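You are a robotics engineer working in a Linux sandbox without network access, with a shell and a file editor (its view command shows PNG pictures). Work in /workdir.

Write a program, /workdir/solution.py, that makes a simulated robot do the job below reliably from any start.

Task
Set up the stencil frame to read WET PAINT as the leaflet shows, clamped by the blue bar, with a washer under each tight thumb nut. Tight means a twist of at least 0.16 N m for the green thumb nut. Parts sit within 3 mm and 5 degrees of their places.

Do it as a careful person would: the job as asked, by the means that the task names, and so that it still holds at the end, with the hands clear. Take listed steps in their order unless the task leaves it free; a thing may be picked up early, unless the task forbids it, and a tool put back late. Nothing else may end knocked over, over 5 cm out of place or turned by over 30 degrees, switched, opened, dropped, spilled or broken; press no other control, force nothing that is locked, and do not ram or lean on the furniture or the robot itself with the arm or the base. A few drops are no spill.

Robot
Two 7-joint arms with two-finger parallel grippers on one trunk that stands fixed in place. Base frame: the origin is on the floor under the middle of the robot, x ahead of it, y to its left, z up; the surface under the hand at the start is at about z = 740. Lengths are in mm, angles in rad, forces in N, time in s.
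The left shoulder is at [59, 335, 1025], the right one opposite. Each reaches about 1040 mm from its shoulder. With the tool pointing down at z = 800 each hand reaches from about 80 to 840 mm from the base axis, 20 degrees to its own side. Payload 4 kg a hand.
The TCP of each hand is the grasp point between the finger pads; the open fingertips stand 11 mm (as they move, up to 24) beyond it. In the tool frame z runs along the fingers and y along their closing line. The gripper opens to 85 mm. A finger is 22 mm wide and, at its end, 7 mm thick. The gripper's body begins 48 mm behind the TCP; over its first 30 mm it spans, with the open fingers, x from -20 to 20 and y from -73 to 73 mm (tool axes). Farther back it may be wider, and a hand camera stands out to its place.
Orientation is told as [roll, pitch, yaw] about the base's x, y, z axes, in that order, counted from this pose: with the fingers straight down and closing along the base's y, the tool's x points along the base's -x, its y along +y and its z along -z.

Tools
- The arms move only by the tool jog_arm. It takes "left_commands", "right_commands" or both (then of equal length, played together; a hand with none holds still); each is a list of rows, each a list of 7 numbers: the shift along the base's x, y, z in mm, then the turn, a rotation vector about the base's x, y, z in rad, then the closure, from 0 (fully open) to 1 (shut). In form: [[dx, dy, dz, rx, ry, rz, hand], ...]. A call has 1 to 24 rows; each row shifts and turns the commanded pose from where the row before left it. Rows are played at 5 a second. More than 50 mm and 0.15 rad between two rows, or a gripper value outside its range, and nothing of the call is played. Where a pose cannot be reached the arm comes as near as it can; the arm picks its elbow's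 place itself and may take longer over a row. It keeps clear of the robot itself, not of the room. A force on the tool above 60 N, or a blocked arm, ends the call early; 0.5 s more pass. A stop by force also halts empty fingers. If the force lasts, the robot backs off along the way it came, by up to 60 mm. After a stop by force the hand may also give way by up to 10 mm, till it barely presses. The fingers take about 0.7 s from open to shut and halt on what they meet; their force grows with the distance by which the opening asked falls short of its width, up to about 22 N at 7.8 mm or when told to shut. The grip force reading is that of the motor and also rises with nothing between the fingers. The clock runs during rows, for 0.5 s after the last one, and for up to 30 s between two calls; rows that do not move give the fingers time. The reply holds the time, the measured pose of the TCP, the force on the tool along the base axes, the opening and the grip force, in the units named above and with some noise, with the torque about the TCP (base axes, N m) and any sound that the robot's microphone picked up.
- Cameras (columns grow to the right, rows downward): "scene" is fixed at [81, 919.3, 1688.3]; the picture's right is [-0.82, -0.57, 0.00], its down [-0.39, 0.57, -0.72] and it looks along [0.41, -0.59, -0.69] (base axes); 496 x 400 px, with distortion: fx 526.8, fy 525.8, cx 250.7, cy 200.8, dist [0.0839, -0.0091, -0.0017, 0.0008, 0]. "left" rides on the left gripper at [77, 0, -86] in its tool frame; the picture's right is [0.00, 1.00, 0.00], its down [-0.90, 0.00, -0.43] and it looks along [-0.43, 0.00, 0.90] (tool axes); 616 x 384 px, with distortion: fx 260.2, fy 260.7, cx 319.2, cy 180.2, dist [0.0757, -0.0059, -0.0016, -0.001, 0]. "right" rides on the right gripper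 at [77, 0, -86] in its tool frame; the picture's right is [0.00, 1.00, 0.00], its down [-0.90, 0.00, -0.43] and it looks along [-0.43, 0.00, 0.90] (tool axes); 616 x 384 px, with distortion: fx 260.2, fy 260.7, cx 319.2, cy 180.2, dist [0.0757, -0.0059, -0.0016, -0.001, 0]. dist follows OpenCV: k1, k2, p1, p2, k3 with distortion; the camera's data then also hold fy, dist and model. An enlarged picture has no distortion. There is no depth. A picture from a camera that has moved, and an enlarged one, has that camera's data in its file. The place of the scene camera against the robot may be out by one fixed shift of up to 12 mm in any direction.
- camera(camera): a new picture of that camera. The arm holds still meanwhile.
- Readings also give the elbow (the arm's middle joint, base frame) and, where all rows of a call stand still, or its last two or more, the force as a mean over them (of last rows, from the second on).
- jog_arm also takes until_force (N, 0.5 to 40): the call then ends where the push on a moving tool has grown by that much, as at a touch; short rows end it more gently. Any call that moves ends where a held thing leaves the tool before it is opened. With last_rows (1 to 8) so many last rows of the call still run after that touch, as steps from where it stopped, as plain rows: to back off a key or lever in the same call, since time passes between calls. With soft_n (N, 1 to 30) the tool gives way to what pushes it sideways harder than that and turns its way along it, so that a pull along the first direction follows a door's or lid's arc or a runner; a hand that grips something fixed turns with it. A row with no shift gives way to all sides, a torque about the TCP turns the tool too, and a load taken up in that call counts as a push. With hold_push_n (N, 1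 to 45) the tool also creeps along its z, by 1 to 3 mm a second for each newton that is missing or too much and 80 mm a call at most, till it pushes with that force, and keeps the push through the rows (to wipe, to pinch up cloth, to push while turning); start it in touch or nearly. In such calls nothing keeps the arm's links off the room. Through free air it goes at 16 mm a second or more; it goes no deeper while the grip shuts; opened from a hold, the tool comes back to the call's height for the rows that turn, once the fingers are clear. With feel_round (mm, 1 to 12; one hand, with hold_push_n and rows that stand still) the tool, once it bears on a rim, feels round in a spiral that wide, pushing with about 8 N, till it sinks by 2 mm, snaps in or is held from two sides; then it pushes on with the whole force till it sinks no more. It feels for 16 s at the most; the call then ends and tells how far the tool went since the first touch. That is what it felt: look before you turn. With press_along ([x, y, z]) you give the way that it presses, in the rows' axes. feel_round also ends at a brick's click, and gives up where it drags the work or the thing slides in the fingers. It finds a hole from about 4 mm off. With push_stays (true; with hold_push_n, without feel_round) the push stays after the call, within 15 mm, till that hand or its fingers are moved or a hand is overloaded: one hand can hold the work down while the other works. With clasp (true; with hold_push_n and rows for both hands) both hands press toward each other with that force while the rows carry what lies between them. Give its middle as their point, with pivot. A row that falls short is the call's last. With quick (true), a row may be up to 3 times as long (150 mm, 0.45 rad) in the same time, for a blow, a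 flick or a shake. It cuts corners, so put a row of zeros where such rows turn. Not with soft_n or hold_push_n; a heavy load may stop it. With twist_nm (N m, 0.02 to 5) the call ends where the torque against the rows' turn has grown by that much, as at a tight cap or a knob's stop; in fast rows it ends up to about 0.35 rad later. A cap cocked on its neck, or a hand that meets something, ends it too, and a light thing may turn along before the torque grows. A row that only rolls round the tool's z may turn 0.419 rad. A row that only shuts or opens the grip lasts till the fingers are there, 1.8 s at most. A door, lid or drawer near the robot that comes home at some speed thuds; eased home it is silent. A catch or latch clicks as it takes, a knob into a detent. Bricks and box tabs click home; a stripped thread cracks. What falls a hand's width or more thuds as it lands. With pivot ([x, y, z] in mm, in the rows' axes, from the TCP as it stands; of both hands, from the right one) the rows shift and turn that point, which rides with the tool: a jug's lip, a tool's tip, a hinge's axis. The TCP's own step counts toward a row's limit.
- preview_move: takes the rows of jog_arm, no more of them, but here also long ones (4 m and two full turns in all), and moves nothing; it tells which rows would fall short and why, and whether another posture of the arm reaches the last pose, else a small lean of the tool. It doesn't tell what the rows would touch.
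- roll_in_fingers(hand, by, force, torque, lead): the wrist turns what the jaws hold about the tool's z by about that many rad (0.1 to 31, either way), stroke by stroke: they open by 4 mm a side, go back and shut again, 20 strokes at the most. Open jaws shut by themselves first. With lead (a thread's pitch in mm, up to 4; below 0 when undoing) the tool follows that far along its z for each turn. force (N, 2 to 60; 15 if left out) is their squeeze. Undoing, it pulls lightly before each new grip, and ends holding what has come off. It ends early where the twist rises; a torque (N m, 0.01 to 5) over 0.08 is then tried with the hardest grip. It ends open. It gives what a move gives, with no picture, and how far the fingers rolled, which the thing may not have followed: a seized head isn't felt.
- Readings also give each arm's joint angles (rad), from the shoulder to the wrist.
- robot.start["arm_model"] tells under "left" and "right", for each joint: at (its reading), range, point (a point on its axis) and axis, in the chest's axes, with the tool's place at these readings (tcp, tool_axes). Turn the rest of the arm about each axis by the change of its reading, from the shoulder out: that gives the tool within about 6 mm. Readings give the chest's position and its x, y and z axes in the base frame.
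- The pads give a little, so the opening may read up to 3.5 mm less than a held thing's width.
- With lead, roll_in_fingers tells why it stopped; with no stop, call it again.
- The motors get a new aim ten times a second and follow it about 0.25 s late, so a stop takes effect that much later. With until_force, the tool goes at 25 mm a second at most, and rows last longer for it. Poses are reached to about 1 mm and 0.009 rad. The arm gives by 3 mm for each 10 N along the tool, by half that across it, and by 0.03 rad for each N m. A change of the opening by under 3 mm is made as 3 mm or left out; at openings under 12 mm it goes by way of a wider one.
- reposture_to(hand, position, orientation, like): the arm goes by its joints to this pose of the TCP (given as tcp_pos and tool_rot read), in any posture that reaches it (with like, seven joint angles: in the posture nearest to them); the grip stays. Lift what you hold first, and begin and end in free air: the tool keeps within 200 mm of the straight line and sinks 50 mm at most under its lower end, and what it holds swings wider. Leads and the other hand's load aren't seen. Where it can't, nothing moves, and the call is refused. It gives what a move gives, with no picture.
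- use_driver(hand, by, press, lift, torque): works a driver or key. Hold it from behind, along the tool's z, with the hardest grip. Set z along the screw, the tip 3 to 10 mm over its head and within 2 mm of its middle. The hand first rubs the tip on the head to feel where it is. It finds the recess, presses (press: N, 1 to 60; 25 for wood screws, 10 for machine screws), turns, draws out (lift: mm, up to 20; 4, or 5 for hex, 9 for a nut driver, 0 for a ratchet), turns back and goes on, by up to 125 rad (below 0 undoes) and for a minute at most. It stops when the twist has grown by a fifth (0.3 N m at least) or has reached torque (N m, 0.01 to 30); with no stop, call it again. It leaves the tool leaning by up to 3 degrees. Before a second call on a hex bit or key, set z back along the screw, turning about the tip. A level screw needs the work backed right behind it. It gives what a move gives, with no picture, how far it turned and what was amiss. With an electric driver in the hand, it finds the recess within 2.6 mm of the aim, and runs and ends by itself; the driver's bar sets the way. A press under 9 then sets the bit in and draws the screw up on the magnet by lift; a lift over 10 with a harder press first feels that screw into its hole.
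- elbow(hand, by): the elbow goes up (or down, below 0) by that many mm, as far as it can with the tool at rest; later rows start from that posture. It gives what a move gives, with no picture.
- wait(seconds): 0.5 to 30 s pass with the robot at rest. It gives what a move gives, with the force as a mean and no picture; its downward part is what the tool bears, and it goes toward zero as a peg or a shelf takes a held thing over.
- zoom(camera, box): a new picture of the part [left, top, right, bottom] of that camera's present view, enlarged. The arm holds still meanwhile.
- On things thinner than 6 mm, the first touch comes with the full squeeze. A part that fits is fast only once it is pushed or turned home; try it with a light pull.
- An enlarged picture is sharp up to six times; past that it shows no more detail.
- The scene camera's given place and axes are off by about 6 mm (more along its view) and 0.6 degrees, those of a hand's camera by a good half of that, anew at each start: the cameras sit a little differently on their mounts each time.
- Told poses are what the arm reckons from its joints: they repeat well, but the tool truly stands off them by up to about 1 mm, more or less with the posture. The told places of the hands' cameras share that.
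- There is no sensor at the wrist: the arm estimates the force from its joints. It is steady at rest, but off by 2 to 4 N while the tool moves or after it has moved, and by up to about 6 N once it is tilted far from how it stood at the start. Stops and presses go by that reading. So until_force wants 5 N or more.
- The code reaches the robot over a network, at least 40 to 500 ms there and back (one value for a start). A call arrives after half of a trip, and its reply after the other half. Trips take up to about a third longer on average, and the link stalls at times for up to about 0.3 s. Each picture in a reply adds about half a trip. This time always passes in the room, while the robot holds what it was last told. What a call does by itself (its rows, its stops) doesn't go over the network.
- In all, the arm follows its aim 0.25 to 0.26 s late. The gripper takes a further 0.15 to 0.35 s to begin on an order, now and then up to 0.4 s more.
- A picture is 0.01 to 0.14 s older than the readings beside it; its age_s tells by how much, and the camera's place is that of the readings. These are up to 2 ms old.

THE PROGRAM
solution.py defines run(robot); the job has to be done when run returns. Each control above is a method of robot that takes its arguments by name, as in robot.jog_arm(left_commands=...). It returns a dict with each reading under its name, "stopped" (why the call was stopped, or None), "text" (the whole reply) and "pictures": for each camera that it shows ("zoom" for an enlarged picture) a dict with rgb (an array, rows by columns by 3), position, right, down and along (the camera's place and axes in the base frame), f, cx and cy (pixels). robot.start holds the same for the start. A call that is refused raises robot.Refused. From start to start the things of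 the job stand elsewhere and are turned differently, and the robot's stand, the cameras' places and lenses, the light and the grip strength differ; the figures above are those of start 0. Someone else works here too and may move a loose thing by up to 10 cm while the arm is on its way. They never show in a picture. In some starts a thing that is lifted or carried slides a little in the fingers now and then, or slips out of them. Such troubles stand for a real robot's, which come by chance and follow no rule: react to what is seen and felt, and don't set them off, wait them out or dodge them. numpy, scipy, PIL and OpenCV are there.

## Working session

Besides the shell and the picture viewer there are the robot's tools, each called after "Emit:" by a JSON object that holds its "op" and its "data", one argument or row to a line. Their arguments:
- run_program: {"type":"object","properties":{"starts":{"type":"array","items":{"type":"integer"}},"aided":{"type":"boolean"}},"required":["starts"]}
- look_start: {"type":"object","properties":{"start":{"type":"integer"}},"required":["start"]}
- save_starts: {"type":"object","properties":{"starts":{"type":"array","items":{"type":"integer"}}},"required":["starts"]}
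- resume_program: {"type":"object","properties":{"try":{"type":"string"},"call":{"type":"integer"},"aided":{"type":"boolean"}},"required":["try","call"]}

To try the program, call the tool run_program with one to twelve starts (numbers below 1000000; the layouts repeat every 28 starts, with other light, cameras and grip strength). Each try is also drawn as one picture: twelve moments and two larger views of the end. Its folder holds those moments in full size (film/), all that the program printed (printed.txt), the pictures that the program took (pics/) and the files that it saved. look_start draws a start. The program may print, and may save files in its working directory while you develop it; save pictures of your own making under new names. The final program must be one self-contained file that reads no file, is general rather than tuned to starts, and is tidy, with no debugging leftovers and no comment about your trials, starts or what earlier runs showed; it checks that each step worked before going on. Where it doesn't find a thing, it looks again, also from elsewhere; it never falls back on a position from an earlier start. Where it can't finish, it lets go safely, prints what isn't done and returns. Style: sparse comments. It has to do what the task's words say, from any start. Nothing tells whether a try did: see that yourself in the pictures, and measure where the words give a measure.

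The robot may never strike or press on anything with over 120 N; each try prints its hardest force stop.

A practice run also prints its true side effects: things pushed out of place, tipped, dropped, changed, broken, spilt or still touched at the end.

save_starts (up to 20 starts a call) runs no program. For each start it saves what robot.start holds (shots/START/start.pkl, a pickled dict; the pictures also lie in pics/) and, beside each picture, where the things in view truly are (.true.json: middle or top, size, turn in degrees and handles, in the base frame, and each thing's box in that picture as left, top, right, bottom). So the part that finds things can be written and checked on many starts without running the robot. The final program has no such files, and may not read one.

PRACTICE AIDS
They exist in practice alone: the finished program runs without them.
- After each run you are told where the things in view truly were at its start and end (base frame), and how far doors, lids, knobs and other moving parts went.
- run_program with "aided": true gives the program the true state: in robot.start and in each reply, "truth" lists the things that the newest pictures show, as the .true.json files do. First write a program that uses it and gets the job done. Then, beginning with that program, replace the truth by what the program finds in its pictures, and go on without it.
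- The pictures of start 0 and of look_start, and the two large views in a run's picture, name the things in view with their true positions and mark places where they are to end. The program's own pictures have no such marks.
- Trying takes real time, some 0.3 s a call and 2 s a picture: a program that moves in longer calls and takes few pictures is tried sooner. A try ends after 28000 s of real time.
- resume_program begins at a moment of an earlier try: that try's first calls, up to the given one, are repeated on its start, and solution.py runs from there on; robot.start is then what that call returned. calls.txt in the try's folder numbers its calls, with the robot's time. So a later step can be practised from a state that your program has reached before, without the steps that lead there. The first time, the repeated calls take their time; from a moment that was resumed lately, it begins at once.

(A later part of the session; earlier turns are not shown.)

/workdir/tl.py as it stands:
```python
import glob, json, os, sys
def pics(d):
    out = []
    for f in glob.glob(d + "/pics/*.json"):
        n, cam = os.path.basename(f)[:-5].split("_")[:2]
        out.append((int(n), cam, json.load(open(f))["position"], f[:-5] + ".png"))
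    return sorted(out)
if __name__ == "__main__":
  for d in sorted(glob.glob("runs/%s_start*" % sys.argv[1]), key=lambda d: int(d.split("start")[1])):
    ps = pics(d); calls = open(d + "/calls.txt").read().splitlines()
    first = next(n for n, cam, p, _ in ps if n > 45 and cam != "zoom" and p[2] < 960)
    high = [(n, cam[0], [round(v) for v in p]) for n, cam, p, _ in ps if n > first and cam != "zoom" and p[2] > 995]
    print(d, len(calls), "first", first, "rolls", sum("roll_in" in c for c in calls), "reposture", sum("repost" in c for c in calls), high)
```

Emit:
{"op": "run_program", "data": {
  "starts": [62,63,64,65,66,67,68,69,70,71,72,73]
}}

```text
start 62: the program ran to its end; ended at 1071 s after 518 calls; force stops 0; side effects: none; picture: runs/067_start62/film.png
truly, at the start (base frame, mm): stencil frame middle [554.0, 76.0, 761.0], turned -90.0 degrees; letter stencil middle [661.0, -106.0, 748.0], turned -96.0 degrees; letter stencil middle [693.0, 169.0, 748.0], turned -94.0 degrees; letter stencil middle [816.0, -266.0, 748.0], turned -15.0 degrees; blank stencil middle [680.0, 48.0, 748.0], turned -92.0 degrees; letter stencil middle [700.0, 368.0, 748.0], turned -93.0 degrees; letter stencil middle [687.0, -222.0, 748.0], turned -100.0 degrees; letter stencil middle [705.0, 111.0, 748.0], turned -88.0 degrees; letter stencil middle [684.0, 265.0, 748.0], turned -124.0 degrees; letter stencil middle [664.0, -34.0, 748.0], turned -71.0 degrees; blue clamp bar middle [381.0, -56.0, 746.0], turned 80.0 degrees; steel washer middle [550.0, 369.0, 757.0], turned 108.0 degrees; steel washer middle [599.0, -207.0, 757.0], turned 70.0 degrees; green thumb nut middle [353.0, 261.0, 748.0], turned 178.0 degrees; green thumb nut middle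 [507.0, -184.0, 748.0], turned 141.0 degrees; orange end disc middle [520.0, -390.0, 745.0], turned 90.0 degrees
truly, at the end (base frame, mm): stencil frame middle [552.0, 76.0, 761.0], turned -90.0 degrees; letter stencil middle [552.0, 225.0, 759.0], turned -90.0 degrees; letter stencil middle [552.0, 187.0, 759.0], turned -90.0 degrees; letter stencil middle [554.0, -71.0, 759.0], turned -90.0 degrees; blank stencil middle [552.0, 114.0, 759.0], turned -90.0 degrees; letter stencil middle [552.0, 77.0, 759.0], turned -90.0 degrees; letter stencil middle [553.0, 40.0, 759.0], turned -90.0 degrees; letter stencil middle [553.0, 3.0, 759.0], turned -90.0 degrees; letter stencil middle [553.0, -35.0, 759.0], turned -90.0 degrees; letter stencil middle [552.0, 150.0, 759.0], turned -90.0 degrees; blue clamp bar middle [571.0, 77.0, 759.0], turned 90.0 degrees; steel washer middle [570.0, 266.0, 766.0], turned 0.0 degrees; green thumb nut middle [569.0, 266.0, 775.0], turned -118.0 degrees; green thumb nut middle [572.0, -114.0, 775.0], turned -117.0 degrees; orange end disc middle [520.0, -390.0, 745.0], turned 90.0 degrees; washer rest middle [599.0, -207.0, 748.0], turned -110.0 degrees

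start 63: the program ran to its end; ended at 1277 s after 529 calls; force stops 0; side effects: none; picture: runs/067_start63/film.png
truly, at the start (base frame, mm): stencil frame middle [568.0, 108.0, 761.0], turned -91.0 degrees; letter stencil middle [680.0, -29.0, 748.0], turned -94.0 degrees; letter stencil middle [684.0, 251.0, 748.0], turned -97.0 degrees; letter stencil middle [676.0, -215.0, 748.0], turned 167.0 degrees; blank stencil middle [693.0, 113.0, 748.0], turned -76.0 degrees; letter stencil middle [689.0, 400.0, 748.0], turned 96.0 degrees; letter stencil middle [701.0, -104.0, 748.0], turned -89.0 degrees; letter stencil middle [674.0, 191.0, 748.0], turned -86.0 degrees; letter stencil middle [696.0, 326.0, 748.0], turned -83.0 degrees; letter stencil middle [690.0, 31.0, 748.0], turned -90.0 degrees; blue clamp bar middle [447.0, 147.0, 746.0], turned -95.0 degrees; steel washer middle [589.0, 409.0, 757.0], turned 71.0 degrees; steel washer middle [608.0, -171.0, 757.0], turned 116.0 degrees; green thumb nut middle [526.0, 424.0, 748.0], turned 109.0 degrees; green thumb nut middle [452.0, -193.0, 748.0], turned -36.0 degrees; washer rest middle [608.0, -171.0, 748.0], turned -64.0 degrees
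truly, at the end (base frame, mm): stencil frame middle [567.0, 108.0, 761.0], turned -91.0 degrees; letter stencil middle [570.0, 257.0, 759.0], turned -91.0 degrees; letter stencil middle [570.0, 219.0, 759.0], turned -91.0 degrees; letter stencil middle [565.0, -39.0, 759.0], turned -91.0 degrees; blank stencil middle [568.0, 145.0, 759.0], turned -92.0 degrees; letter stencil middle [567.0, 108.0, 759.0], turned -92.0 degrees; letter stencil middle [567.0, 71.0, 759.0], turned -91.0 degrees; letter stencil middle [566.0, 34.0, 759.0], turned -91.0 degrees; letter stencil middle [565.0, -3.0, 759.0], turned -91.0 degrees; letter stencil middle [569.0, 182.0, 759.0], turned -91.0 degrees; blue clamp bar middle [585.0, 107.0, 759.0], turned -91.0 degrees; steel washer middle [590.0, 297.0, 766.0], turned 178.0 degrees; green thumb nut middle [589.0, 298.0, 775.0], turned -116.0 degrees; green thumb nut middle [581.0, -82.0, 775.0], turned 63.0 degrees; washer rest middle [608.0, -171.0, 748.0], turned -64.0 degrees; orange end disc middle [520.0, -340.0, 745.0], turned 90.0 degrees

start 64: the program ran to its end; ended at 1153 s after 546 calls; force stops 0; side effects: none; picture: runs/067_start64/film.png
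truly, at the start (base frame, mm): stencil frame middle [615.0, 202.0, 761.0], turned -90.0 degrees; letter stencil middle [739.0, 58.0, 748.0], turned -90.0 degrees; letter stencil middle [733.0, 361.0, 748.0], turned -85.0 degrees; letter stencil middle [737.0, -69.0, 748.0], turned -111.0 degrees; blank stencil middle [720.0, 195.0, 748.0], turned -88.0 degrees; letter stencil middle [714.0, 528.0, 748.0], turned 21.0 degrees; letter stencil middle [735.0, 3.0, 748.0], turned -89.0 degrees; letter stencil middle [734.0, 249.0, 748.0], turned -90.0 degrees; letter stencil middle [734.0, 435.0, 748.0], turned -108.0 degrees; letter stencil middle [734.0, 118.0, 748.0], turned -83.0 degrees; blue clamp bar middle [541.0, 235.0, 746.0], turned -90.0 degrees; steel washer middle [597.0, 454.0, 757.0], turned 99.0 degrees; steel washer middle [637.0, -90.0, 757.0], turned 86.0 degrees; green thumb nut middle [519.0, 518.0, 748.0], turned 142.0 degrees; green thumb nut middle [467.0, 46.0, 748.0], turned -67.0 degrees; washer rest middle [597.0, 454.0, 748.0], turned -81.0 degrees
truly, at the end (base frame, mm): stencil frame middle [614.0, 202.0, 761.0], turned -90.0 degrees; letter stencil middle [615.0, 351.0, 759.0], turned -91.0 degrees; letter stencil middle [615.0, 314.0, 759.0], turned -91.0 degrees; letter stencil middle [613.0, 54.0, 759.0], turned -91.0 degrees; blank stencil middle [614.0, 240.0, 759.0], turned -91.0 degrees; letter stencil middle [614.0, 203.0, 759.0], turned -91.0 degrees; letter stencil middle [614.0, 166.0, 759.0], turned -91.0 degrees; letter stencil middle [614.0, 129.0, 759.0], turned -91.0 degrees; letter stencil middle [613.0, 92.0, 759.0], turned -91.0 degrees; letter stencil middle [614.0, 277.0, 759.0], turned -91.0 degrees; blue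 clamp bar middle [632.0, 202.0, 759.0], turned 89.0 degrees; steel washer middle [635.0, 392.0, 766.0], turned 0.0 degrees; green thumb nut middle [634.0, 392.0, 775.0], turned 94.0 degrees; green thumb nut middle [631.0, 12.0, 775.0], turned 44.0 degrees; washer rest middle [597.0, 454.0, 748.0], turned -81.0 degrees; orange end disc middle [570.0, -240.0, 745.0], turned 90.0 degrees

start 65: the program ran to its end; ended at 1309 s after 526 calls; force stops 0; side effects: none; picture: runs/067_start65/film.png
truly, at the start (base frame, mm): stencil frame middle [609.0, 67.0, 761.0], turned -92.0 degrees; letter stencil middle [751.0, -80.0, 748.0], turned -86.0 degrees; letter stencil middle [737.0, 205.0, 748.0], turned 95.0 degrees; letter stencil middle [731.0, -278.0, 748.0], turned 130.0 degrees; blank stencil middle [741.0, 66.0, 748.0], turned -87.0 degrees; letter stencil middle [719.0, 366.0, 748.0], turned -92.0 degrees; letter stencil middle [734.0, -184.0, 748.0], turned -78.0 degrees; letter stencil middle [753.0, 131.0, 748.0], turned -94.0 degrees; letter stencil middle [775.0, 286.0, 748.0], turned -90.0 degrees; letter stencil middle [730.0, 10.0, 748.0], turned -91.0 degrees; blue clamp bar middle [460.0, -50.0, 746.0], turned -97.0 degrees; steel washer middle [616.0, 338.0, 757.0], turned 83.0 degrees; steel washer middle [610.0, -237.0, 757.0], turned 107.0 degrees; green thumb nut middle [378.0, 273.0, 748.0], turned -67.0 degrees; green thumb nut middle [544.0, -257.0, 748.0], turned -120.0 degrees; washer rest middle [616.0, 338.0, 748.0], turned -97.0 degrees
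truly, at the end (base frame, mm): stencil frame middle [609.0, 67.0, 761.0], turned -92.0 degrees; letter stencil middle [615.0, 215.0, 759.0], turned -92.0 degrees; letter stencil middle [614.0, 178.0, 759.0], turned -93.0 degrees; letter stencil middle [604.0, -81.0, 759.0], turned -93.0 degrees; blank stencil middle [611.0, 104.0, 759.0], turned -92.0 degrees; letter stencil middle [609.0, 67.0, 759.0], turned -93.0 degrees; letter stencil middle [608.0, 30.0, 759.0], turned -93.0 degrees; letter stencil middle [606.0, -7.0, 759.0], turned -93.0 degrees; letter stencil middle [605.0, -44.0, 759.0], turned -93.0 degrees; letter stencil middle [613.0, 141.0, 759.0], turned -92.0 degrees; blue clamp bar middle [628.0, 67.0, 759.0], turned -92.0 degrees; steel washer middle [636.0, 256.0, 766.0], turned -2.0 degrees; green thumb nut middle [635.0, 256.0, 775.0], turned -136.0 degrees; green thumb nut middle [620.0, -124.0, 775.0], turned -66.0 degrees; washer rest middle [616.0, 338.0, 748.0], turned -97.0 degrees; orange end disc middle [570.0, -390.0, 745.0], turned 90.0 degrees

start 66: the program ran to its end; ended at 1202 s after 532 calls; force stops 0; side effects: none; picture: runs/067_start66/film.png
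truly, at the start (base frame, mm): stencil frame middle [564.0, 161.0, 761.0], turned -90.0 degrees; letter stencil middle [684.0, 26.0, 748.0], turned -95.0 degrees; letter stencil middle [680.0, 297.0, 748.0], turned -86.0 degrees; letter stencil middle [804.0, -196.0, 748.0], turned 130.0 degrees; blank stencil middle [693.0, 157.0, 748.0], turned -92.0 degrees; letter stencil middle [691.0, 474.0, 748.0], turned -58.0 degrees; letter stencil middle [669.0, -94.0, 748.0], turned -116.0 degrees; letter stencil middle [678.0, 225.0, 748.0], turned -105.0 degrees; letter stencil middle [715.0, 361.0, 748.0], turned -80.0 degrees; letter stencil middle [676.0, 99.0, 748.0], turned -87.0 degrees; blue clamp bar middle [456.0, 106.0, 746.0], turned -93.0 degrees; steel washer middle [585.0, 477.0, 757.0], turned 92.0 degrees; steel washer middle [563.0, -116.0, 757.0], turned 101.0 degrees; green thumb nut middle [436.0, 380.0, 748.0], turned 80.0 degrees; green thumb nut middle [572.0, -192.0, 748.0], turned 124.0 degrees; orange end disc middle [520.0, -290.0, 745.0], turned 90.0 degrees
truly, at the end (base frame, mm): stencil frame middle [563.0, 161.0, 761.0], turned -90.0 degrees; letter stencil middle [564.0, 310.0, 759.0], turned -90.0 degrees; letter stencil middle [564.0, 272.0, 759.0], turned -90.0 degrees; letter stencil middle [563.0, 14.0, 759.0], turned -90.0 degrees; blank stencil middle [563.0, 198.0, 759.0], turned -91.0 degrees; letter stencil middle [563.0, 161.0, 759.0], turned -90.0 degrees; letter stencil middle [563.0, 124.0, 759.0], turned -91.0 degrees; letter stencil middle [563.0, 88.0, 759.0], turned -90.0 degrees; letter stencil middle [563.0, 51.0, 759.0], turned -90.0 degrees; letter stencil middle [563.0, 236.0, 759.0], turned -90.0 degrees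; blue clamp bar middle [582.0, 161.0, 759.0], turned -90.0 degrees; steel washer middle [582.0, 351.0, 766.0], turned -1.0 degrees; green thumb nut middle [582.0, 351.0, 775.0], turned 26.0 degrees; green thumb nut middle [581.0, -29.0, 775.0], turned -120.0 degrees; orange end disc middle [520.0, -290.0, 745.0], turned 90.0 degrees; washer rest middle [563.0, -116.0, 748.0], turned -79.0 degrees

start 67: the program ran to its end; ended at 1125 s after 593 calls; force stops 0; side effects: none; picture: runs/067_start67/film.png
truly, at the start (base frame, mm): stencil frame middle [603.0, 173.0, 761.0], turned -86.0 degrees; letter stencil middle [735.0, 13.0, 748.0], turned -84.0 degrees; letter stencil middle [718.0, 308.0, 748.0], turned -84.0 degrees; letter stencil middle [768.0, -179.0, 748.0], turned 108.0 degrees; blank stencil middle [735.0, 156.0, 748.0], turned -83.0 degrees; letter stencil middle [601.0, 508.0, 748.0], turned -117.0 degrees; letter stencil middle [726.0, -101.0, 748.0], turned -109.0 degrees; letter stencil middle [751.0, 217.0, 748.0], turned -88.0 degrees; letter stencil middle [750.0, 378.0, 748.0], turned -103.0 degrees; letter stencil middle [722.0, 91.0, 748.0], turned -84.0 degrees; blue clamp bar middle [436.0, 183.0, 746.0], turned -85.0 degrees; steel washer middle [690.0, 446.0, 757.0], turned 102.0 degrees; steel washer middle [557.0, -101.0, 757.0], turned 109.0 degrees; green thumb nut middle [470.0, 437.0, 748.0], turned -117.0 degrees; green thumb nut middle [473.0, -161.0, 748.0], turned 130.0 degrees; orange end disc middle [570.0, -290.0, 745.0], turned 90.0 degrees
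truly, at the end (base frame, mm): stencil frame middle [602.0, 174.0, 761.0], turned -87.0 degrees; letter stencil middle [594.0, 322.0, 759.0], turned -86.0 degrees; letter stencil middle [596.0, 285.0, 759.0], turned -87.0 degrees; letter stencil middle [611.0, 26.0, 759.0], turned -87.0 degrees; blank stencil middle [600.0, 211.0, 759.0], turned -86.0 degrees; letter stencil middle [603.0, 174.0, 759.0], turned -87.0 degrees; letter stencil middle [605.0, 137.0, 759.0], turned -87.0 degrees; letter stencil middle [607.0, 100.0, 759.0], turned -87.0 degrees; letter stencil middle [609.0, 63.0, 759.0], turned -87.0 degrees; letter stencil middle [599.0, 248.0, 759.0], turned -87.0 degrees; blue clamp bar middle [621.0, 175.0, 759.0], turned 93.0 degrees; steel washer middle [610.0, 364.0, 766.0], turned 3.0 degrees; green thumb nut middle [609.0, 364.0, 775.0], turned -163.0 degrees; green thumb nut middle [632.0, -15.0, 775.0], turned 53.0 degrees; orange end disc middle [570.0, -290.0, 745.0], turned 90.0 degrees; washer rest middle [557.0, -101.0, 748.0], turned -71.0 degrees

start 68: the program ran to its end; ended at 1183 s after 508 calls; force stops 0; side effects: none; picture: runs/067_start68/film.png
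truly, at the start (base frame, mm): stencil frame middle [566.0, 172.0, 761.0], turned -91.0 degrees; letter stencil middle [695.0, 17.0, 748.0], turned -99.0 degrees; letter stencil middle [677.0, 301.0, 748.0], turned -94.0 degrees; letter stencil middle [663.0, -193.0, 748.0], turned -112.0 degrees; blank stencil middle [688.0, 170.0, 748.0], turned -93.0 degrees; letter stencil middle [810.0, 484.0, 748.0], turned -117.0 degrees; letter stencil middle [670.0, -65.0, 748.0], turned -98.0 degrees; letter stencil middle [691.0, 233.0, 748.0], turned -90.0 degrees; letter stencil middle [701.0, 432.0, 748.0], turned -62.0 degrees; letter stencil middle [692.0, 107.0, 748.0], turned 81.0 degrees; blue clamp bar middle [419.0, 183.0, 746.0], turned 101.0 degrees; steel washer middle [583.0, 421.0, 757.0], turned 88.0 degrees; steel washer middle [577.0, -147.0, 757.0], turned 116.0 degrees; green thumb nut middle [403.0, 437.0, 748.0], turned -175.0 degrees; green thumb nut middle [472.0, -87.0, 748.0], turned -17.0 degrees; washer rest middle [577.0, -147.0, 748.0], turned -64.0 degrees
truly, at the end (base frame, mm): stencil frame middle [566.0, 172.0, 761.0], turned -91.0 degrees; letter stencil middle [568.0, 320.0, 759.0], turned -91.0 degrees; letter stencil middle [568.0, 283.0, 759.0], turned -91.0 degrees; letter stencil middle [564.0, 24.0, 759.0], turned -91.0 degrees; blank stencil middle [566.0, 209.0, 759.0], turned -91.0 degrees; letter stencil middle [566.0, 172.0, 759.0], turned -91.0 degrees; letter stencil middle [566.0, 135.0, 759.0], turned -91.0 degrees; letter stencil middle [565.0, 98.0, 759.0], turned -91.0 degrees; letter stencil middle [565.0, 61.0, 759.0], turned -91.0 degrees; letter stencil middle [567.0, 246.0, 759.0], turned -91.0 degrees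; blue clamp bar middle [584.0, 172.0, 759.0], turned -91.0 degrees; steel washer middle [587.0, 361.0, 766.0], turned 0.0 degrees; green thumb nut middle [586.0, 362.0, 775.0], turned 136.0 degrees; green thumb nut middle [581.0, -18.0, 775.0], turned 97.0 degrees; washer rest middle [577.0, -147.0, 748.0], turned -64.0 degrees; orange end disc middle [520.0, -290.0, 745.0], turned 90.0 degrees

start 69: the program ran to its end; ended at 1159 s after 545 calls; force stops 0; side effects: none; picture: runs/067_start69/film.png
truly, at the start (base frame, mm): stencil frame middle [573.0, 84.0, 761.0], turned 90.0 degrees; letter stencil middle [684.0, -74.0, 748.0], turned -96.0 degrees; letter stencil middle [689.0, 208.0, 748.0], turned -83.0 degrees; letter stencil middle [626.0, -295.0, 748.0], turned -105.0 degrees; blank stencil middle [674.0, 64.0, 748.0], turned -87.0 degrees; letter stencil middle [689.0, 386.0, 748.0], turned 88.0 degrees; letter stencil middle [670.0, -167.0, 748.0], turned -96.0 degrees; letter stencil middle [682.0, 122.0, 748.0], turned -90.0 degrees; letter stencil middle [680.0, 292.0, 748.0], turned -89.0 degrees; letter stencil middle [675.0, -9.0, 748.0], turned -87.0 degrees; blue clamp bar middle [357.0, -6.0, 746.0], turned -52.0 degrees; steel washer middle [583.0, 347.0, 757.0], turned 100.0 degrees; steel washer middle [620.0, -230.0, 757.0], turned 93.0 degrees; green thumb nut middle [475.0, 254.0, 748.0], turned -25.0 degrees; green thumb nut middle [507.0, -236.0, 748.0], turned 121.0 degrees; washer rest middle [620.0, -230.0, 748.0], turned -87.0 degrees
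truly, at the end (base frame, mm): stencil frame middle [572.0, 84.0, 761.0], turned 90.0 degrees; letter stencil middle [571.0, -64.0, 759.0], turned 90.0 degrees; letter stencil middle [571.0, -27.0, 759.0], turned 90.0 degrees; letter stencil middle [572.0, 232.0, 759.0], turned 89.0 degrees; blank stencil middle [571.0, 47.0, 759.0], turned 89.0 degrees; letter stencil middle [572.0, 84.0, 759.0], turned 89.0 degrees; letter stencil middle [572.0, 121.0, 759.0], turned 90.0 degrees; letter stencil middle [572.0, 158.0, 759.0], turned 90.0 degrees; letter stencil middle [572.0, 195.0, 759.0], turned 90.0 degrees; letter stencil middle [572.0, 10.0, 759.0], turned 90.0 degrees; blue clamp bar middle [553.0, 84.0, 759.0], turned 90.0 degrees; steel washer middle [553.0, -106.0, 766.0], turned -180.0 degrees; green thumb nut middle [554.0, 274.0, 775.0], turned -113.0 degrees; green thumb nut middle [553.0, -106.0, 775.0], turned -93.0 degrees; washer rest middle [620.0, -230.0, 748.0], turned -87.0 degrees; orange end disc middle [520.0, -390.0, 745.0], turned 90.0 degrees

start 70: the program ran to its end; ended at 1104 s after 528 calls; force stops 0; side effects: none; picture: runs/067_start70/film.png
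truly, at the start (base frame, mm): stencil frame middle [552.0, 171.0, 761.0], turned -89.0 degrees; letter stencil middle [670.0, 18.0, 748.0], turned -81.0 degrees; letter stencil middle [685.0, 314.0, 748.0], turned -77.0 degrees; letter stencil middle [672.0, -156.0, 748.0], turned 5.0 degrees; blank stencil middle [675.0, 158.0, 748.0], turned -75.0 degrees; letter stencil middle [658.0, 545.0, 748.0], turned 114.0 degrees; letter stencil middle [684.0, -52.0, 748.0], turned -100.0 degrees; letter stencil middle [676.0, 237.0, 748.0], turned -92.0 degrees; letter stencil middle [673.0, 395.0, 748.0], turned -91.0 degrees; letter stencil middle [662.0, 95.0, 748.0], turned -89.0 degrees; blue clamp bar middle [444.0, 265.0, 746.0], turned -90.0 degrees; steel washer middle [564.0, 446.0, 757.0], turned 63.0 degrees; steel washer middle [582.0, -123.0, 757.0], turned 102.0 degrees; green thumb nut middle [554.0, 517.0, 748.0], turned 120.0 degrees; green thumb nut middle [440.0, -8.0, 748.0], turned -173.0 degrees; orange end disc middle [520.0, -290.0, 745.0], turned 90.0 degrees
truly, at the end (base frame, mm): stencil frame middle [551.0, 171.0, 761.0], turned -89.0 degrees; letter stencil middle [548.0, 319.0, 759.0], turned -89.0 degrees; letter stencil middle [549.0, 282.0, 759.0], turned -89.0 degrees; letter stencil middle [555.0, 23.0, 759.0], turned -89.0 degrees; blank stencil middle [550.0, 208.0, 759.0], turned -89.0 degrees; letter stencil middle [551.0, 171.0, 759.0], turned -89.0 degrees; letter stencil middle [552.0, 135.0, 759.0], turned -89.0 degrees; letter stencil middle [553.0, 97.0, 759.0], turned -89.0 degrees; letter stencil middle [555.0, 60.0, 759.0], turned -89.0 degrees; letter stencil middle [550.0, 246.0, 759.0], turned -89.0 degrees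; blue clamp bar middle [570.0, 171.0, 759.0], turned 91.0 degrees; green thumb nut middle [565.0, 361.0, 775.0], turned 95.0 degrees; green thumb nut middle [574.0, -19.0, 775.0], turned 106.0 degrees; orange end disc middle [520.0, -290.0, 745.0], turned 90.0 degrees; washer rest middle [582.0, -123.0, 748.0], turned -78.0 degrees; short black spacer middle [605.0, -290.0, 745.0], turned 90.0 degrees

start 71: the program ran to its end; ended at 1061 s after 489 calls; force stops 0; side effects: none; picture: runs/067_start71/film.png
truly, at the start (base frame, mm): stencil frame middle [601.0, 176.0, 761.0], turned -91.0 degrees; letter stencil middle [733.0, 30.0, 748.0], turned -82.0 degrees; letter stencil middle [723.0, 299.0, 748.0], turned -91.0 degrees; letter stencil middle [737.0, -168.0, 748.0], turned -115.0 degrees; blank stencil middle [752.0, 158.0, 748.0], turned -104.0 degrees; letter stencil middle [859.0, 488.0, 748.0], turned 54.0 degrees; letter stencil middle [736.0, -56.0, 748.0], turned 136.0 degrees; letter stencil middle [730.0, 242.0, 748.0], turned -86.0 degrees; letter stencil middle [749.0, 390.0, 748.0], turned -62.0 degrees; letter stencil middle [729.0, 91.0, 748.0], turned -85.0 degrees; blue clamp bar middle [499.0, 161.0, 746.0], turned -82.0 degrees; steel washer middle [630.0, 439.0, 757.0], turned 64.0 degrees; steel washer middle [595.0, -77.0, 757.0], turned 103.0 degrees; green thumb nut middle [497.0, 433.0, 748.0], turned 105.0 degrees; green thumb nut middle [620.0, -156.0, 748.0], turned 140.0 degrees; orange end disc middle [570.0, -290.0, 745.0], turned 90.0 degrees
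truly, at the end (base frame, mm): stencil frame middle [601.0, 176.0, 761.0], turned -91.0 degrees; letter stencil middle [603.0, 324.0, 759.0], turned -91.0 degrees; letter stencil middle [602.0, 287.0, 759.0], turned -91.0 degrees; letter stencil middle [599.0, 28.0, 759.0], turned -91.0 degrees; blank stencil middle [601.0, 213.0, 759.0], turned -91.0 degrees; letter stencil middle [601.0, 176.0, 759.0], turned -91.0 degrees; letter stencil middle [600.0, 139.0, 759.0], turned -91.0 degrees; letter stencil middle [600.0, 102.0, 759.0], turned -91.0 degrees; letter stencil middle [600.0, 65.0, 759.0], turned -91.0 degrees; letter stencil middle [601.0, 251.0, 759.0], turned -91.0 degrees; blue clamp bar middle [619.0, 176.0, 759.0], turned 89.0 degrees; green thumb nut middle [621.0, 366.0, 775.0], turned 70.0 degrees; green thumb nut middle [617.0, -14.0, 775.0], turned 57.0 degrees; orange end disc middle [570.0, -290.0, 745.0], turned 90.0 degrees; narrow blue ring middle [580.0, -375.0, 746.0], turned 90.0 degrees; short black spacer middle [655.0, -290.0, 745.0], turned 90.0 degrees

start 72: the program ran to its end; ended at 1098 s after 500 calls; force stops 0; side effects: none; picture: runs/067_start72/film.png
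truly, at the start (base frame, mm): stencil frame middle [610.0, 150.0, 761.0], turned -90.0 degrees; letter stencil middle [738.0, 21.0, 748.0], turned -101.0 degrees; letter stencil middle [721.0, 292.0, 748.0], turned -82.0 degrees; letter stencil middle [752.0, -143.0, 748.0], turned 44.0 degrees; blank stencil middle [718.0, 154.0, 748.0], turned -86.0 degrees; letter stencil middle [596.0, 496.0, 748.0], turned 80.0 degrees; letter stencil middle [742.0, -50.0, 748.0], turned -100.0 degrees; letter stencil middle [730.0, 234.0, 748.0], turned -89.0 degrees; letter stencil middle [718.0, 400.0, 748.0], turned -64.0 degrees; letter stencil middle [748.0, 82.0, 748.0], turned -87.0 degrees; blue clamp bar middle [501.0, 152.0, 746.0], turned -98.0 degrees; steel washer middle [640.0, 428.0, 757.0], turned 90.0 degrees; steel washer middle [629.0, -121.0, 757.0], turned 75.0 degrees; green thumb nut middle [530.0, 394.0, 748.0], turned 51.0 degrees; green thumb nut middle [562.0, -125.0, 748.0], turned 114.0 degrees; orange end disc middle [570.0, -290.0, 745.0], turned 90.0 degrees
truly, at the end (base frame, mm): stencil frame middle [609.0, 150.0, 761.0], turned -90.0 degrees; letter stencil middle [609.0, 299.0, 759.0], turned -90.0 degrees; letter stencil middle [609.0, 262.0, 759.0], turned -90.0 degrees; letter stencil middle [610.0, 3.0, 759.0], turned -89.0 degrees; blank stencil middle [609.0, 188.0, 759.0], turned -90.0 degrees; letter stencil middle [609.0, 151.0, 759.0], turned -90.0 degrees; letter stencil middle [609.0, 114.0, 759.0], turned -90.0 degrees; letter stencil middle [610.0, 77.0, 759.0], turned -90.0 degrees; letter stencil middle [610.0, 40.0, 759.0], turned -89.0 degrees; letter stencil middle [608.0, 225.0, 759.0], turned -90.0 degrees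; blue clamp bar middle [628.0, 151.0, 759.0], turned 90.0 degrees; green thumb nut middle [626.0, 341.0, 775.0], turned 21.0 degrees; green thumb nut middle [628.0, -39.0, 775.0], turned 153.0 degrees; orange end disc middle [570.0, -290.0, 745.0], turned 90.0 degrees; narrow blue ring middle [580.0, -375.0, 746.0], turned 90.0 degrees; short black spacer middle [655.0, -290.0, 745.0], turned 90.0 degrees

start 73: the program ran to its end; ended at 1055 s after 518 calls; force stops 0; side effects: none; picture: runs/067_start73/film.png
truly, at the start (base frame, mm): stencil frame middle [556.0, 58.0, 761.0], turned -89.0 degrees; letter stencil middle [694.0, -73.0, 748.0], turned -87.0 degrees; letter stencil middle [685.0, 194.0, 748.0], turned -76.0 degrees; letter stencil middle [672.0, -260.0, 748.0], turned -49.0 degrees; blank stencil middle [668.0, 65.0, 748.0], turned -95.0 degrees; letter stencil middle [677.0, 428.0, 748.0], turned 20.0 degrees; letter stencil middle [684.0, -137.0, 748.0], turned -102.0 degrees; letter stencil middle [701.0, 131.0, 748.0], turned -90.0 degrees; letter stencil middle [672.0, 260.0, 748.0], turned -86.0 degrees; letter stencil middle [677.0, -1.0, 748.0], turned -93.0 degrees; blue clamp bar middle [434.0, 63.0, 746.0], turned -79.0 degrees; steel washer middle [548.0, 345.0, 757.0], turned 74.0 degrees; steel washer middle [564.0, -256.0, 757.0], turned 105.0 degrees; green thumb nut middle [482.0, 379.0, 748.0], turned -139.0 degrees; green thumb nut middle [601.0, -194.0, 748.0], turned 180.0 degrees; washer rest middle [564.0, -256.0, 748.0], turned -75.0 degrees
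truly, at the end (base frame, mm): stencil frame middle [555.0, 57.0, 761.0], turned -89.0 degrees; letter stencil middle [552.0, 205.0, 759.0], turned -89.0 degrees; letter stencil middle [552.0, 169.0, 759.0], turned -89.0 degrees; letter stencil middle [559.0, -91.0, 759.0], turned -89.0 degrees; blank stencil middle [554.0, 95.0, 759.0], turned -89.0 degrees; letter stencil middle [555.0, 58.0, 759.0], turned -89.0 degrees; letter stencil middle [556.0, 21.0, 759.0], turned -89.0 degrees; letter stencil middle [558.0, -16.0, 759.0], turned -89.0 degrees; letter stencil middle [558.0, -54.0, 759.0], turned -89.0 degrees; letter stencil middle [553.0, 131.0, 759.0], turned -89.0 degrees; blue clamp bar middle [574.0, 58.0, 759.0], turned -89.0 degrees; green thumb nut middle [569.0, 248.0, 775.0], turned -176.0 degrees; green thumb nut middle [578.0, -132.0, 775.0], turned -140.0 degrees; washer rest middle [564.0, -256.0, 748.0], turned -75.0 degrees; orange end disc middle [520.0, -390.0, 745.0], turned 90.0 degrees; short black spacer middle [605.0, -390.0, 745.0], turned 90.0 degrees
```

```bash
cd /workdir && cat rep.py && wc -c runs/067_*/printed.txt && cat runs/067_start62/printed.txt; python rep.py 067; python tl.py 067
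```

```text
import sys,glob,re,cv2,numpy as np,os
run=sys.argv[1]; dirs=sorted(glob.glob(f"runs/{run}_start*"),key=lambda d:int(d.split("start")[1]))
ims=[]
for d in dirs:
    print("==",d)
    for l in open(d+"/printed.txt"):
        if re.search("TROUBLE|HELD|STOP|DRAG|RECORD|SET|Stopped|UNWIND|Error",l): print("  ",l.rstrip()[:190])
    fs=sorted(glob.glob(d+"/film/*"))
    im=cv2.imread(d+"/film.png")[600:,72:568].copy(); cv2.putText(im,d.split("start")[1],(5,25),0,0.9,(0,255,0),2); ims.append(im)
while len(ims)%4: ims.append(ims[0]*0)
cv2.imwrite("/tmp/a.jpg",np.vstack([np.hstack(ims[i:i+4]) for i in range(0,len(ims),4)]))
0 runs/067_start62/printed.txt
0 runs/067_start63/printed.txt
0 runs/067_start64/printed.txt
0 runs/067_start65/printed.txt
0 runs/067_start66/printed.txt
0 runs/067_start67/printed.txt
0 runs/067_start68/printed.txt
0 runs/067_start69/printed.txt
0 runs/067_start70/printed.txt
0 runs/067_start71/printed.txt
0 runs/067_start72/printed.txt
0 runs/067_start73/printed.txt
0 total
== runs/067_start62
== runs/067_start63
== runs/067_start64
== runs/067_start65
== runs/067_start66
== runs/067_start67
== runs/067_start68
== runs/067_start69
== runs/067_start70
== runs/067_start71
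== runs/067_start72
== runs/067_start73
runs/067_start62 518 first 70 rolls 18 reposture 0 []
runs/067_start63 529 first 72 rolls 19 reposture 0 [(378, 'l', [459, 393, 1102]), (383, 'l', [314, 387, 1116]), (390, 'l', [266, 158, 1116]), (395, 'l', [429, 145, 1093])]
runs/067_start64 546 first 69 rolls 18 reposture 0 [(336, 'l', [602, 232, 1097])]
runs/067_start65 526 first 72 rolls 19 reposture 0 []
runs/067_start66 532 first 73 rolls 19 reposture 0 [(302, 'r', [697, -178, 1024])]
runs/067_start67 593 first 67 rolls 19 reposture 0 [(69, 'l', [701, -20, 1029]), (333, 'r', [761, -152, 1032])]
runs/067_start68 508 first 72 rolls 19 reposture 0 []
runs/067_start69 545 first 71 rolls 19 reposture 0 [(315, 'r', [452, -165, 1027]), (400, 'l', [458, 394, 1101]), (403, 'l', [313, 387, 1115]), (410, 'l', [267, 158, 1116]), (415, 'l', [430, 145, 1093])]
runs/067_start70 528 first 70 rolls 18 reposture 0 []
runs/067_start71 489 first 70 rolls 18 reposture 0 [(185, 'l', [754, 429, 1025])]
runs/067_start72 500 first 68 rolls 20 reposture 0 []
runs/067_start73 518 first 71 rolls 19 reposture 0 []
```

View /tmp/a.jpg

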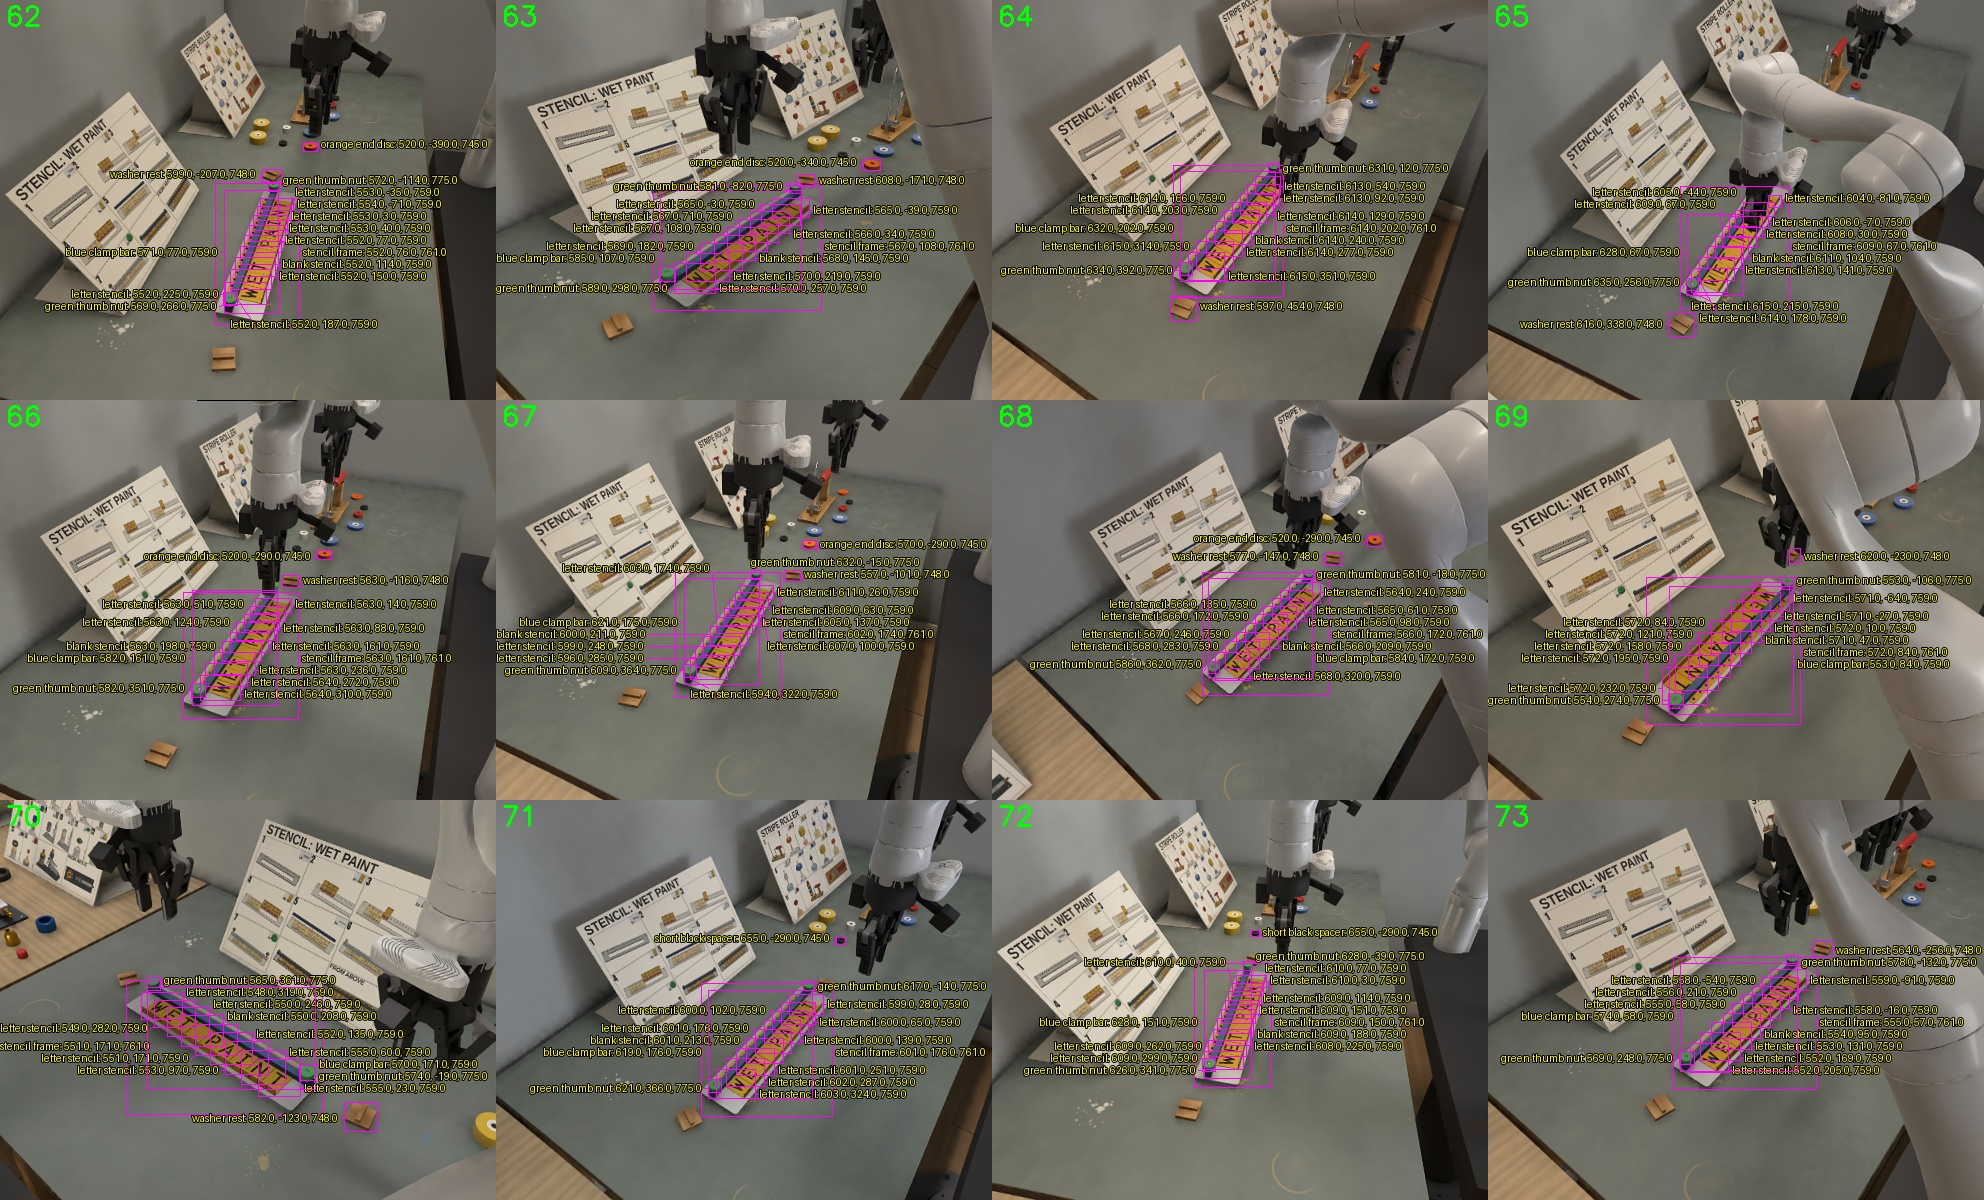

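```bash
cd /workdir && cat tl2.py tl3.py; python tl2.py runs/067_start63 0 72 "cam=='zoom'"; cp /tmp/a.jpg /tmp/b.jpg; python tl2.py runs/067_start69 0 72 "cam=='zoom'"; ls runs/067_start63/pics | sed -n 1,60p | tr '\n' ' '
```

```text
from tl import *
import cv2, numpy as np
d, lo, hi = sys.argv[1], int(sys.argv[2]), int(sys.argv[3])
ims = []
for n, cam, p, f in pics(d):
    if lo <= n <= hi and (len(sys.argv) < 5 or eval(sys.argv[4])):
        im = cv2.resize(cv2.imread(f), (308, 192), interpolation=cv2.INTER_AREA)
        cv2.putText(im, "%d %s z%d" % (n, cam[0], p[2]), (5, 18), 0, 0.6, (0, 0, 255), 2); ims.append(im)
while len(ims) % 6: ims.append(ims[0] * 0)
cv2.imwrite("/tmp/a.jpg", np.vstack([np.hstack(ims[i:i + 6]) for i in range(0, len(ims), 6)]), [cv2.IMWRITE_JPEG_QUALITY, 90]); print(len(ims))
from tl import *
import cv2, numpy as np
rows = []
for spec in sys.argv[2:]:
    s, n0 = spec.split(":"); n0 = int(n0)
    ps = [p for p in pics("runs/%s_start%s" % (sys.argv[1], s)) if p[1] != "zoom"]
    k = next(i for i, p in enumerate(ps) if p[0] == n0)
    ims = []
    for n, cam, p, f in ps[k - 1:k + 2]:
        im = cv2.resize(cv2.imread(f), (308, 192), interpolation=cv2.INTER_AREA)
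        cv2.putText(im, "%s: %d %s z%d" % (s, n, cam[0], p[2]), (5, 18), 0, 0.6, (0, 0, 255), 2); ims.append(im)
    rows.append(np.hstack(ims))
if len(rows) % 2: rows.append(rows[0] * 0)
cv2.imwrite("/tmp/a.jpg", np.vstack([np.hstack(rows[i:i + 2]) for i in range(0, len(rows), 2)]), [cv2.IMWRITE_JPEG_QUALITY, 92])
24
24
000_left.json 000_left.png 000_right.json 000_right.png 000_scene.json 000_scene.png 004_left.json 004_left.png 006_left.json 006_left.png 009_left.json 009_left.png 011_left.json 011_left.png 014_left.json 014_left.png 018_left.json 018_left.png 019_zoom.json 019_zoom.png 020_zoom.json 020_zoom.png 022_zoom.json 022_zoom.png 023_zoom.json 023_zoom.png 024_zoom.json 024_zoom.png 025_zoom.json 025_zoom.png 026_zoom.json 026_zoom.png 027_zoom.json 027_zoom.png 030_left.json 030_left.png 031_zoom.json 031_zoom.png 032_zoom.json 032_zoom.png 035_left.json 035_left.png 036_zoom.json 036_zoom.png 037_zoom.json 037_zoom.png 038_zoom.json 038_zoom.png 041_left.json 041_left.png 042_zoom.json 042_zoom.png 043_zoom.json 043_zoom.png 044_zoom.json 044_zoom.png 045_zoom.json 045_zoom.png 049_right.json 049_right.png 
```

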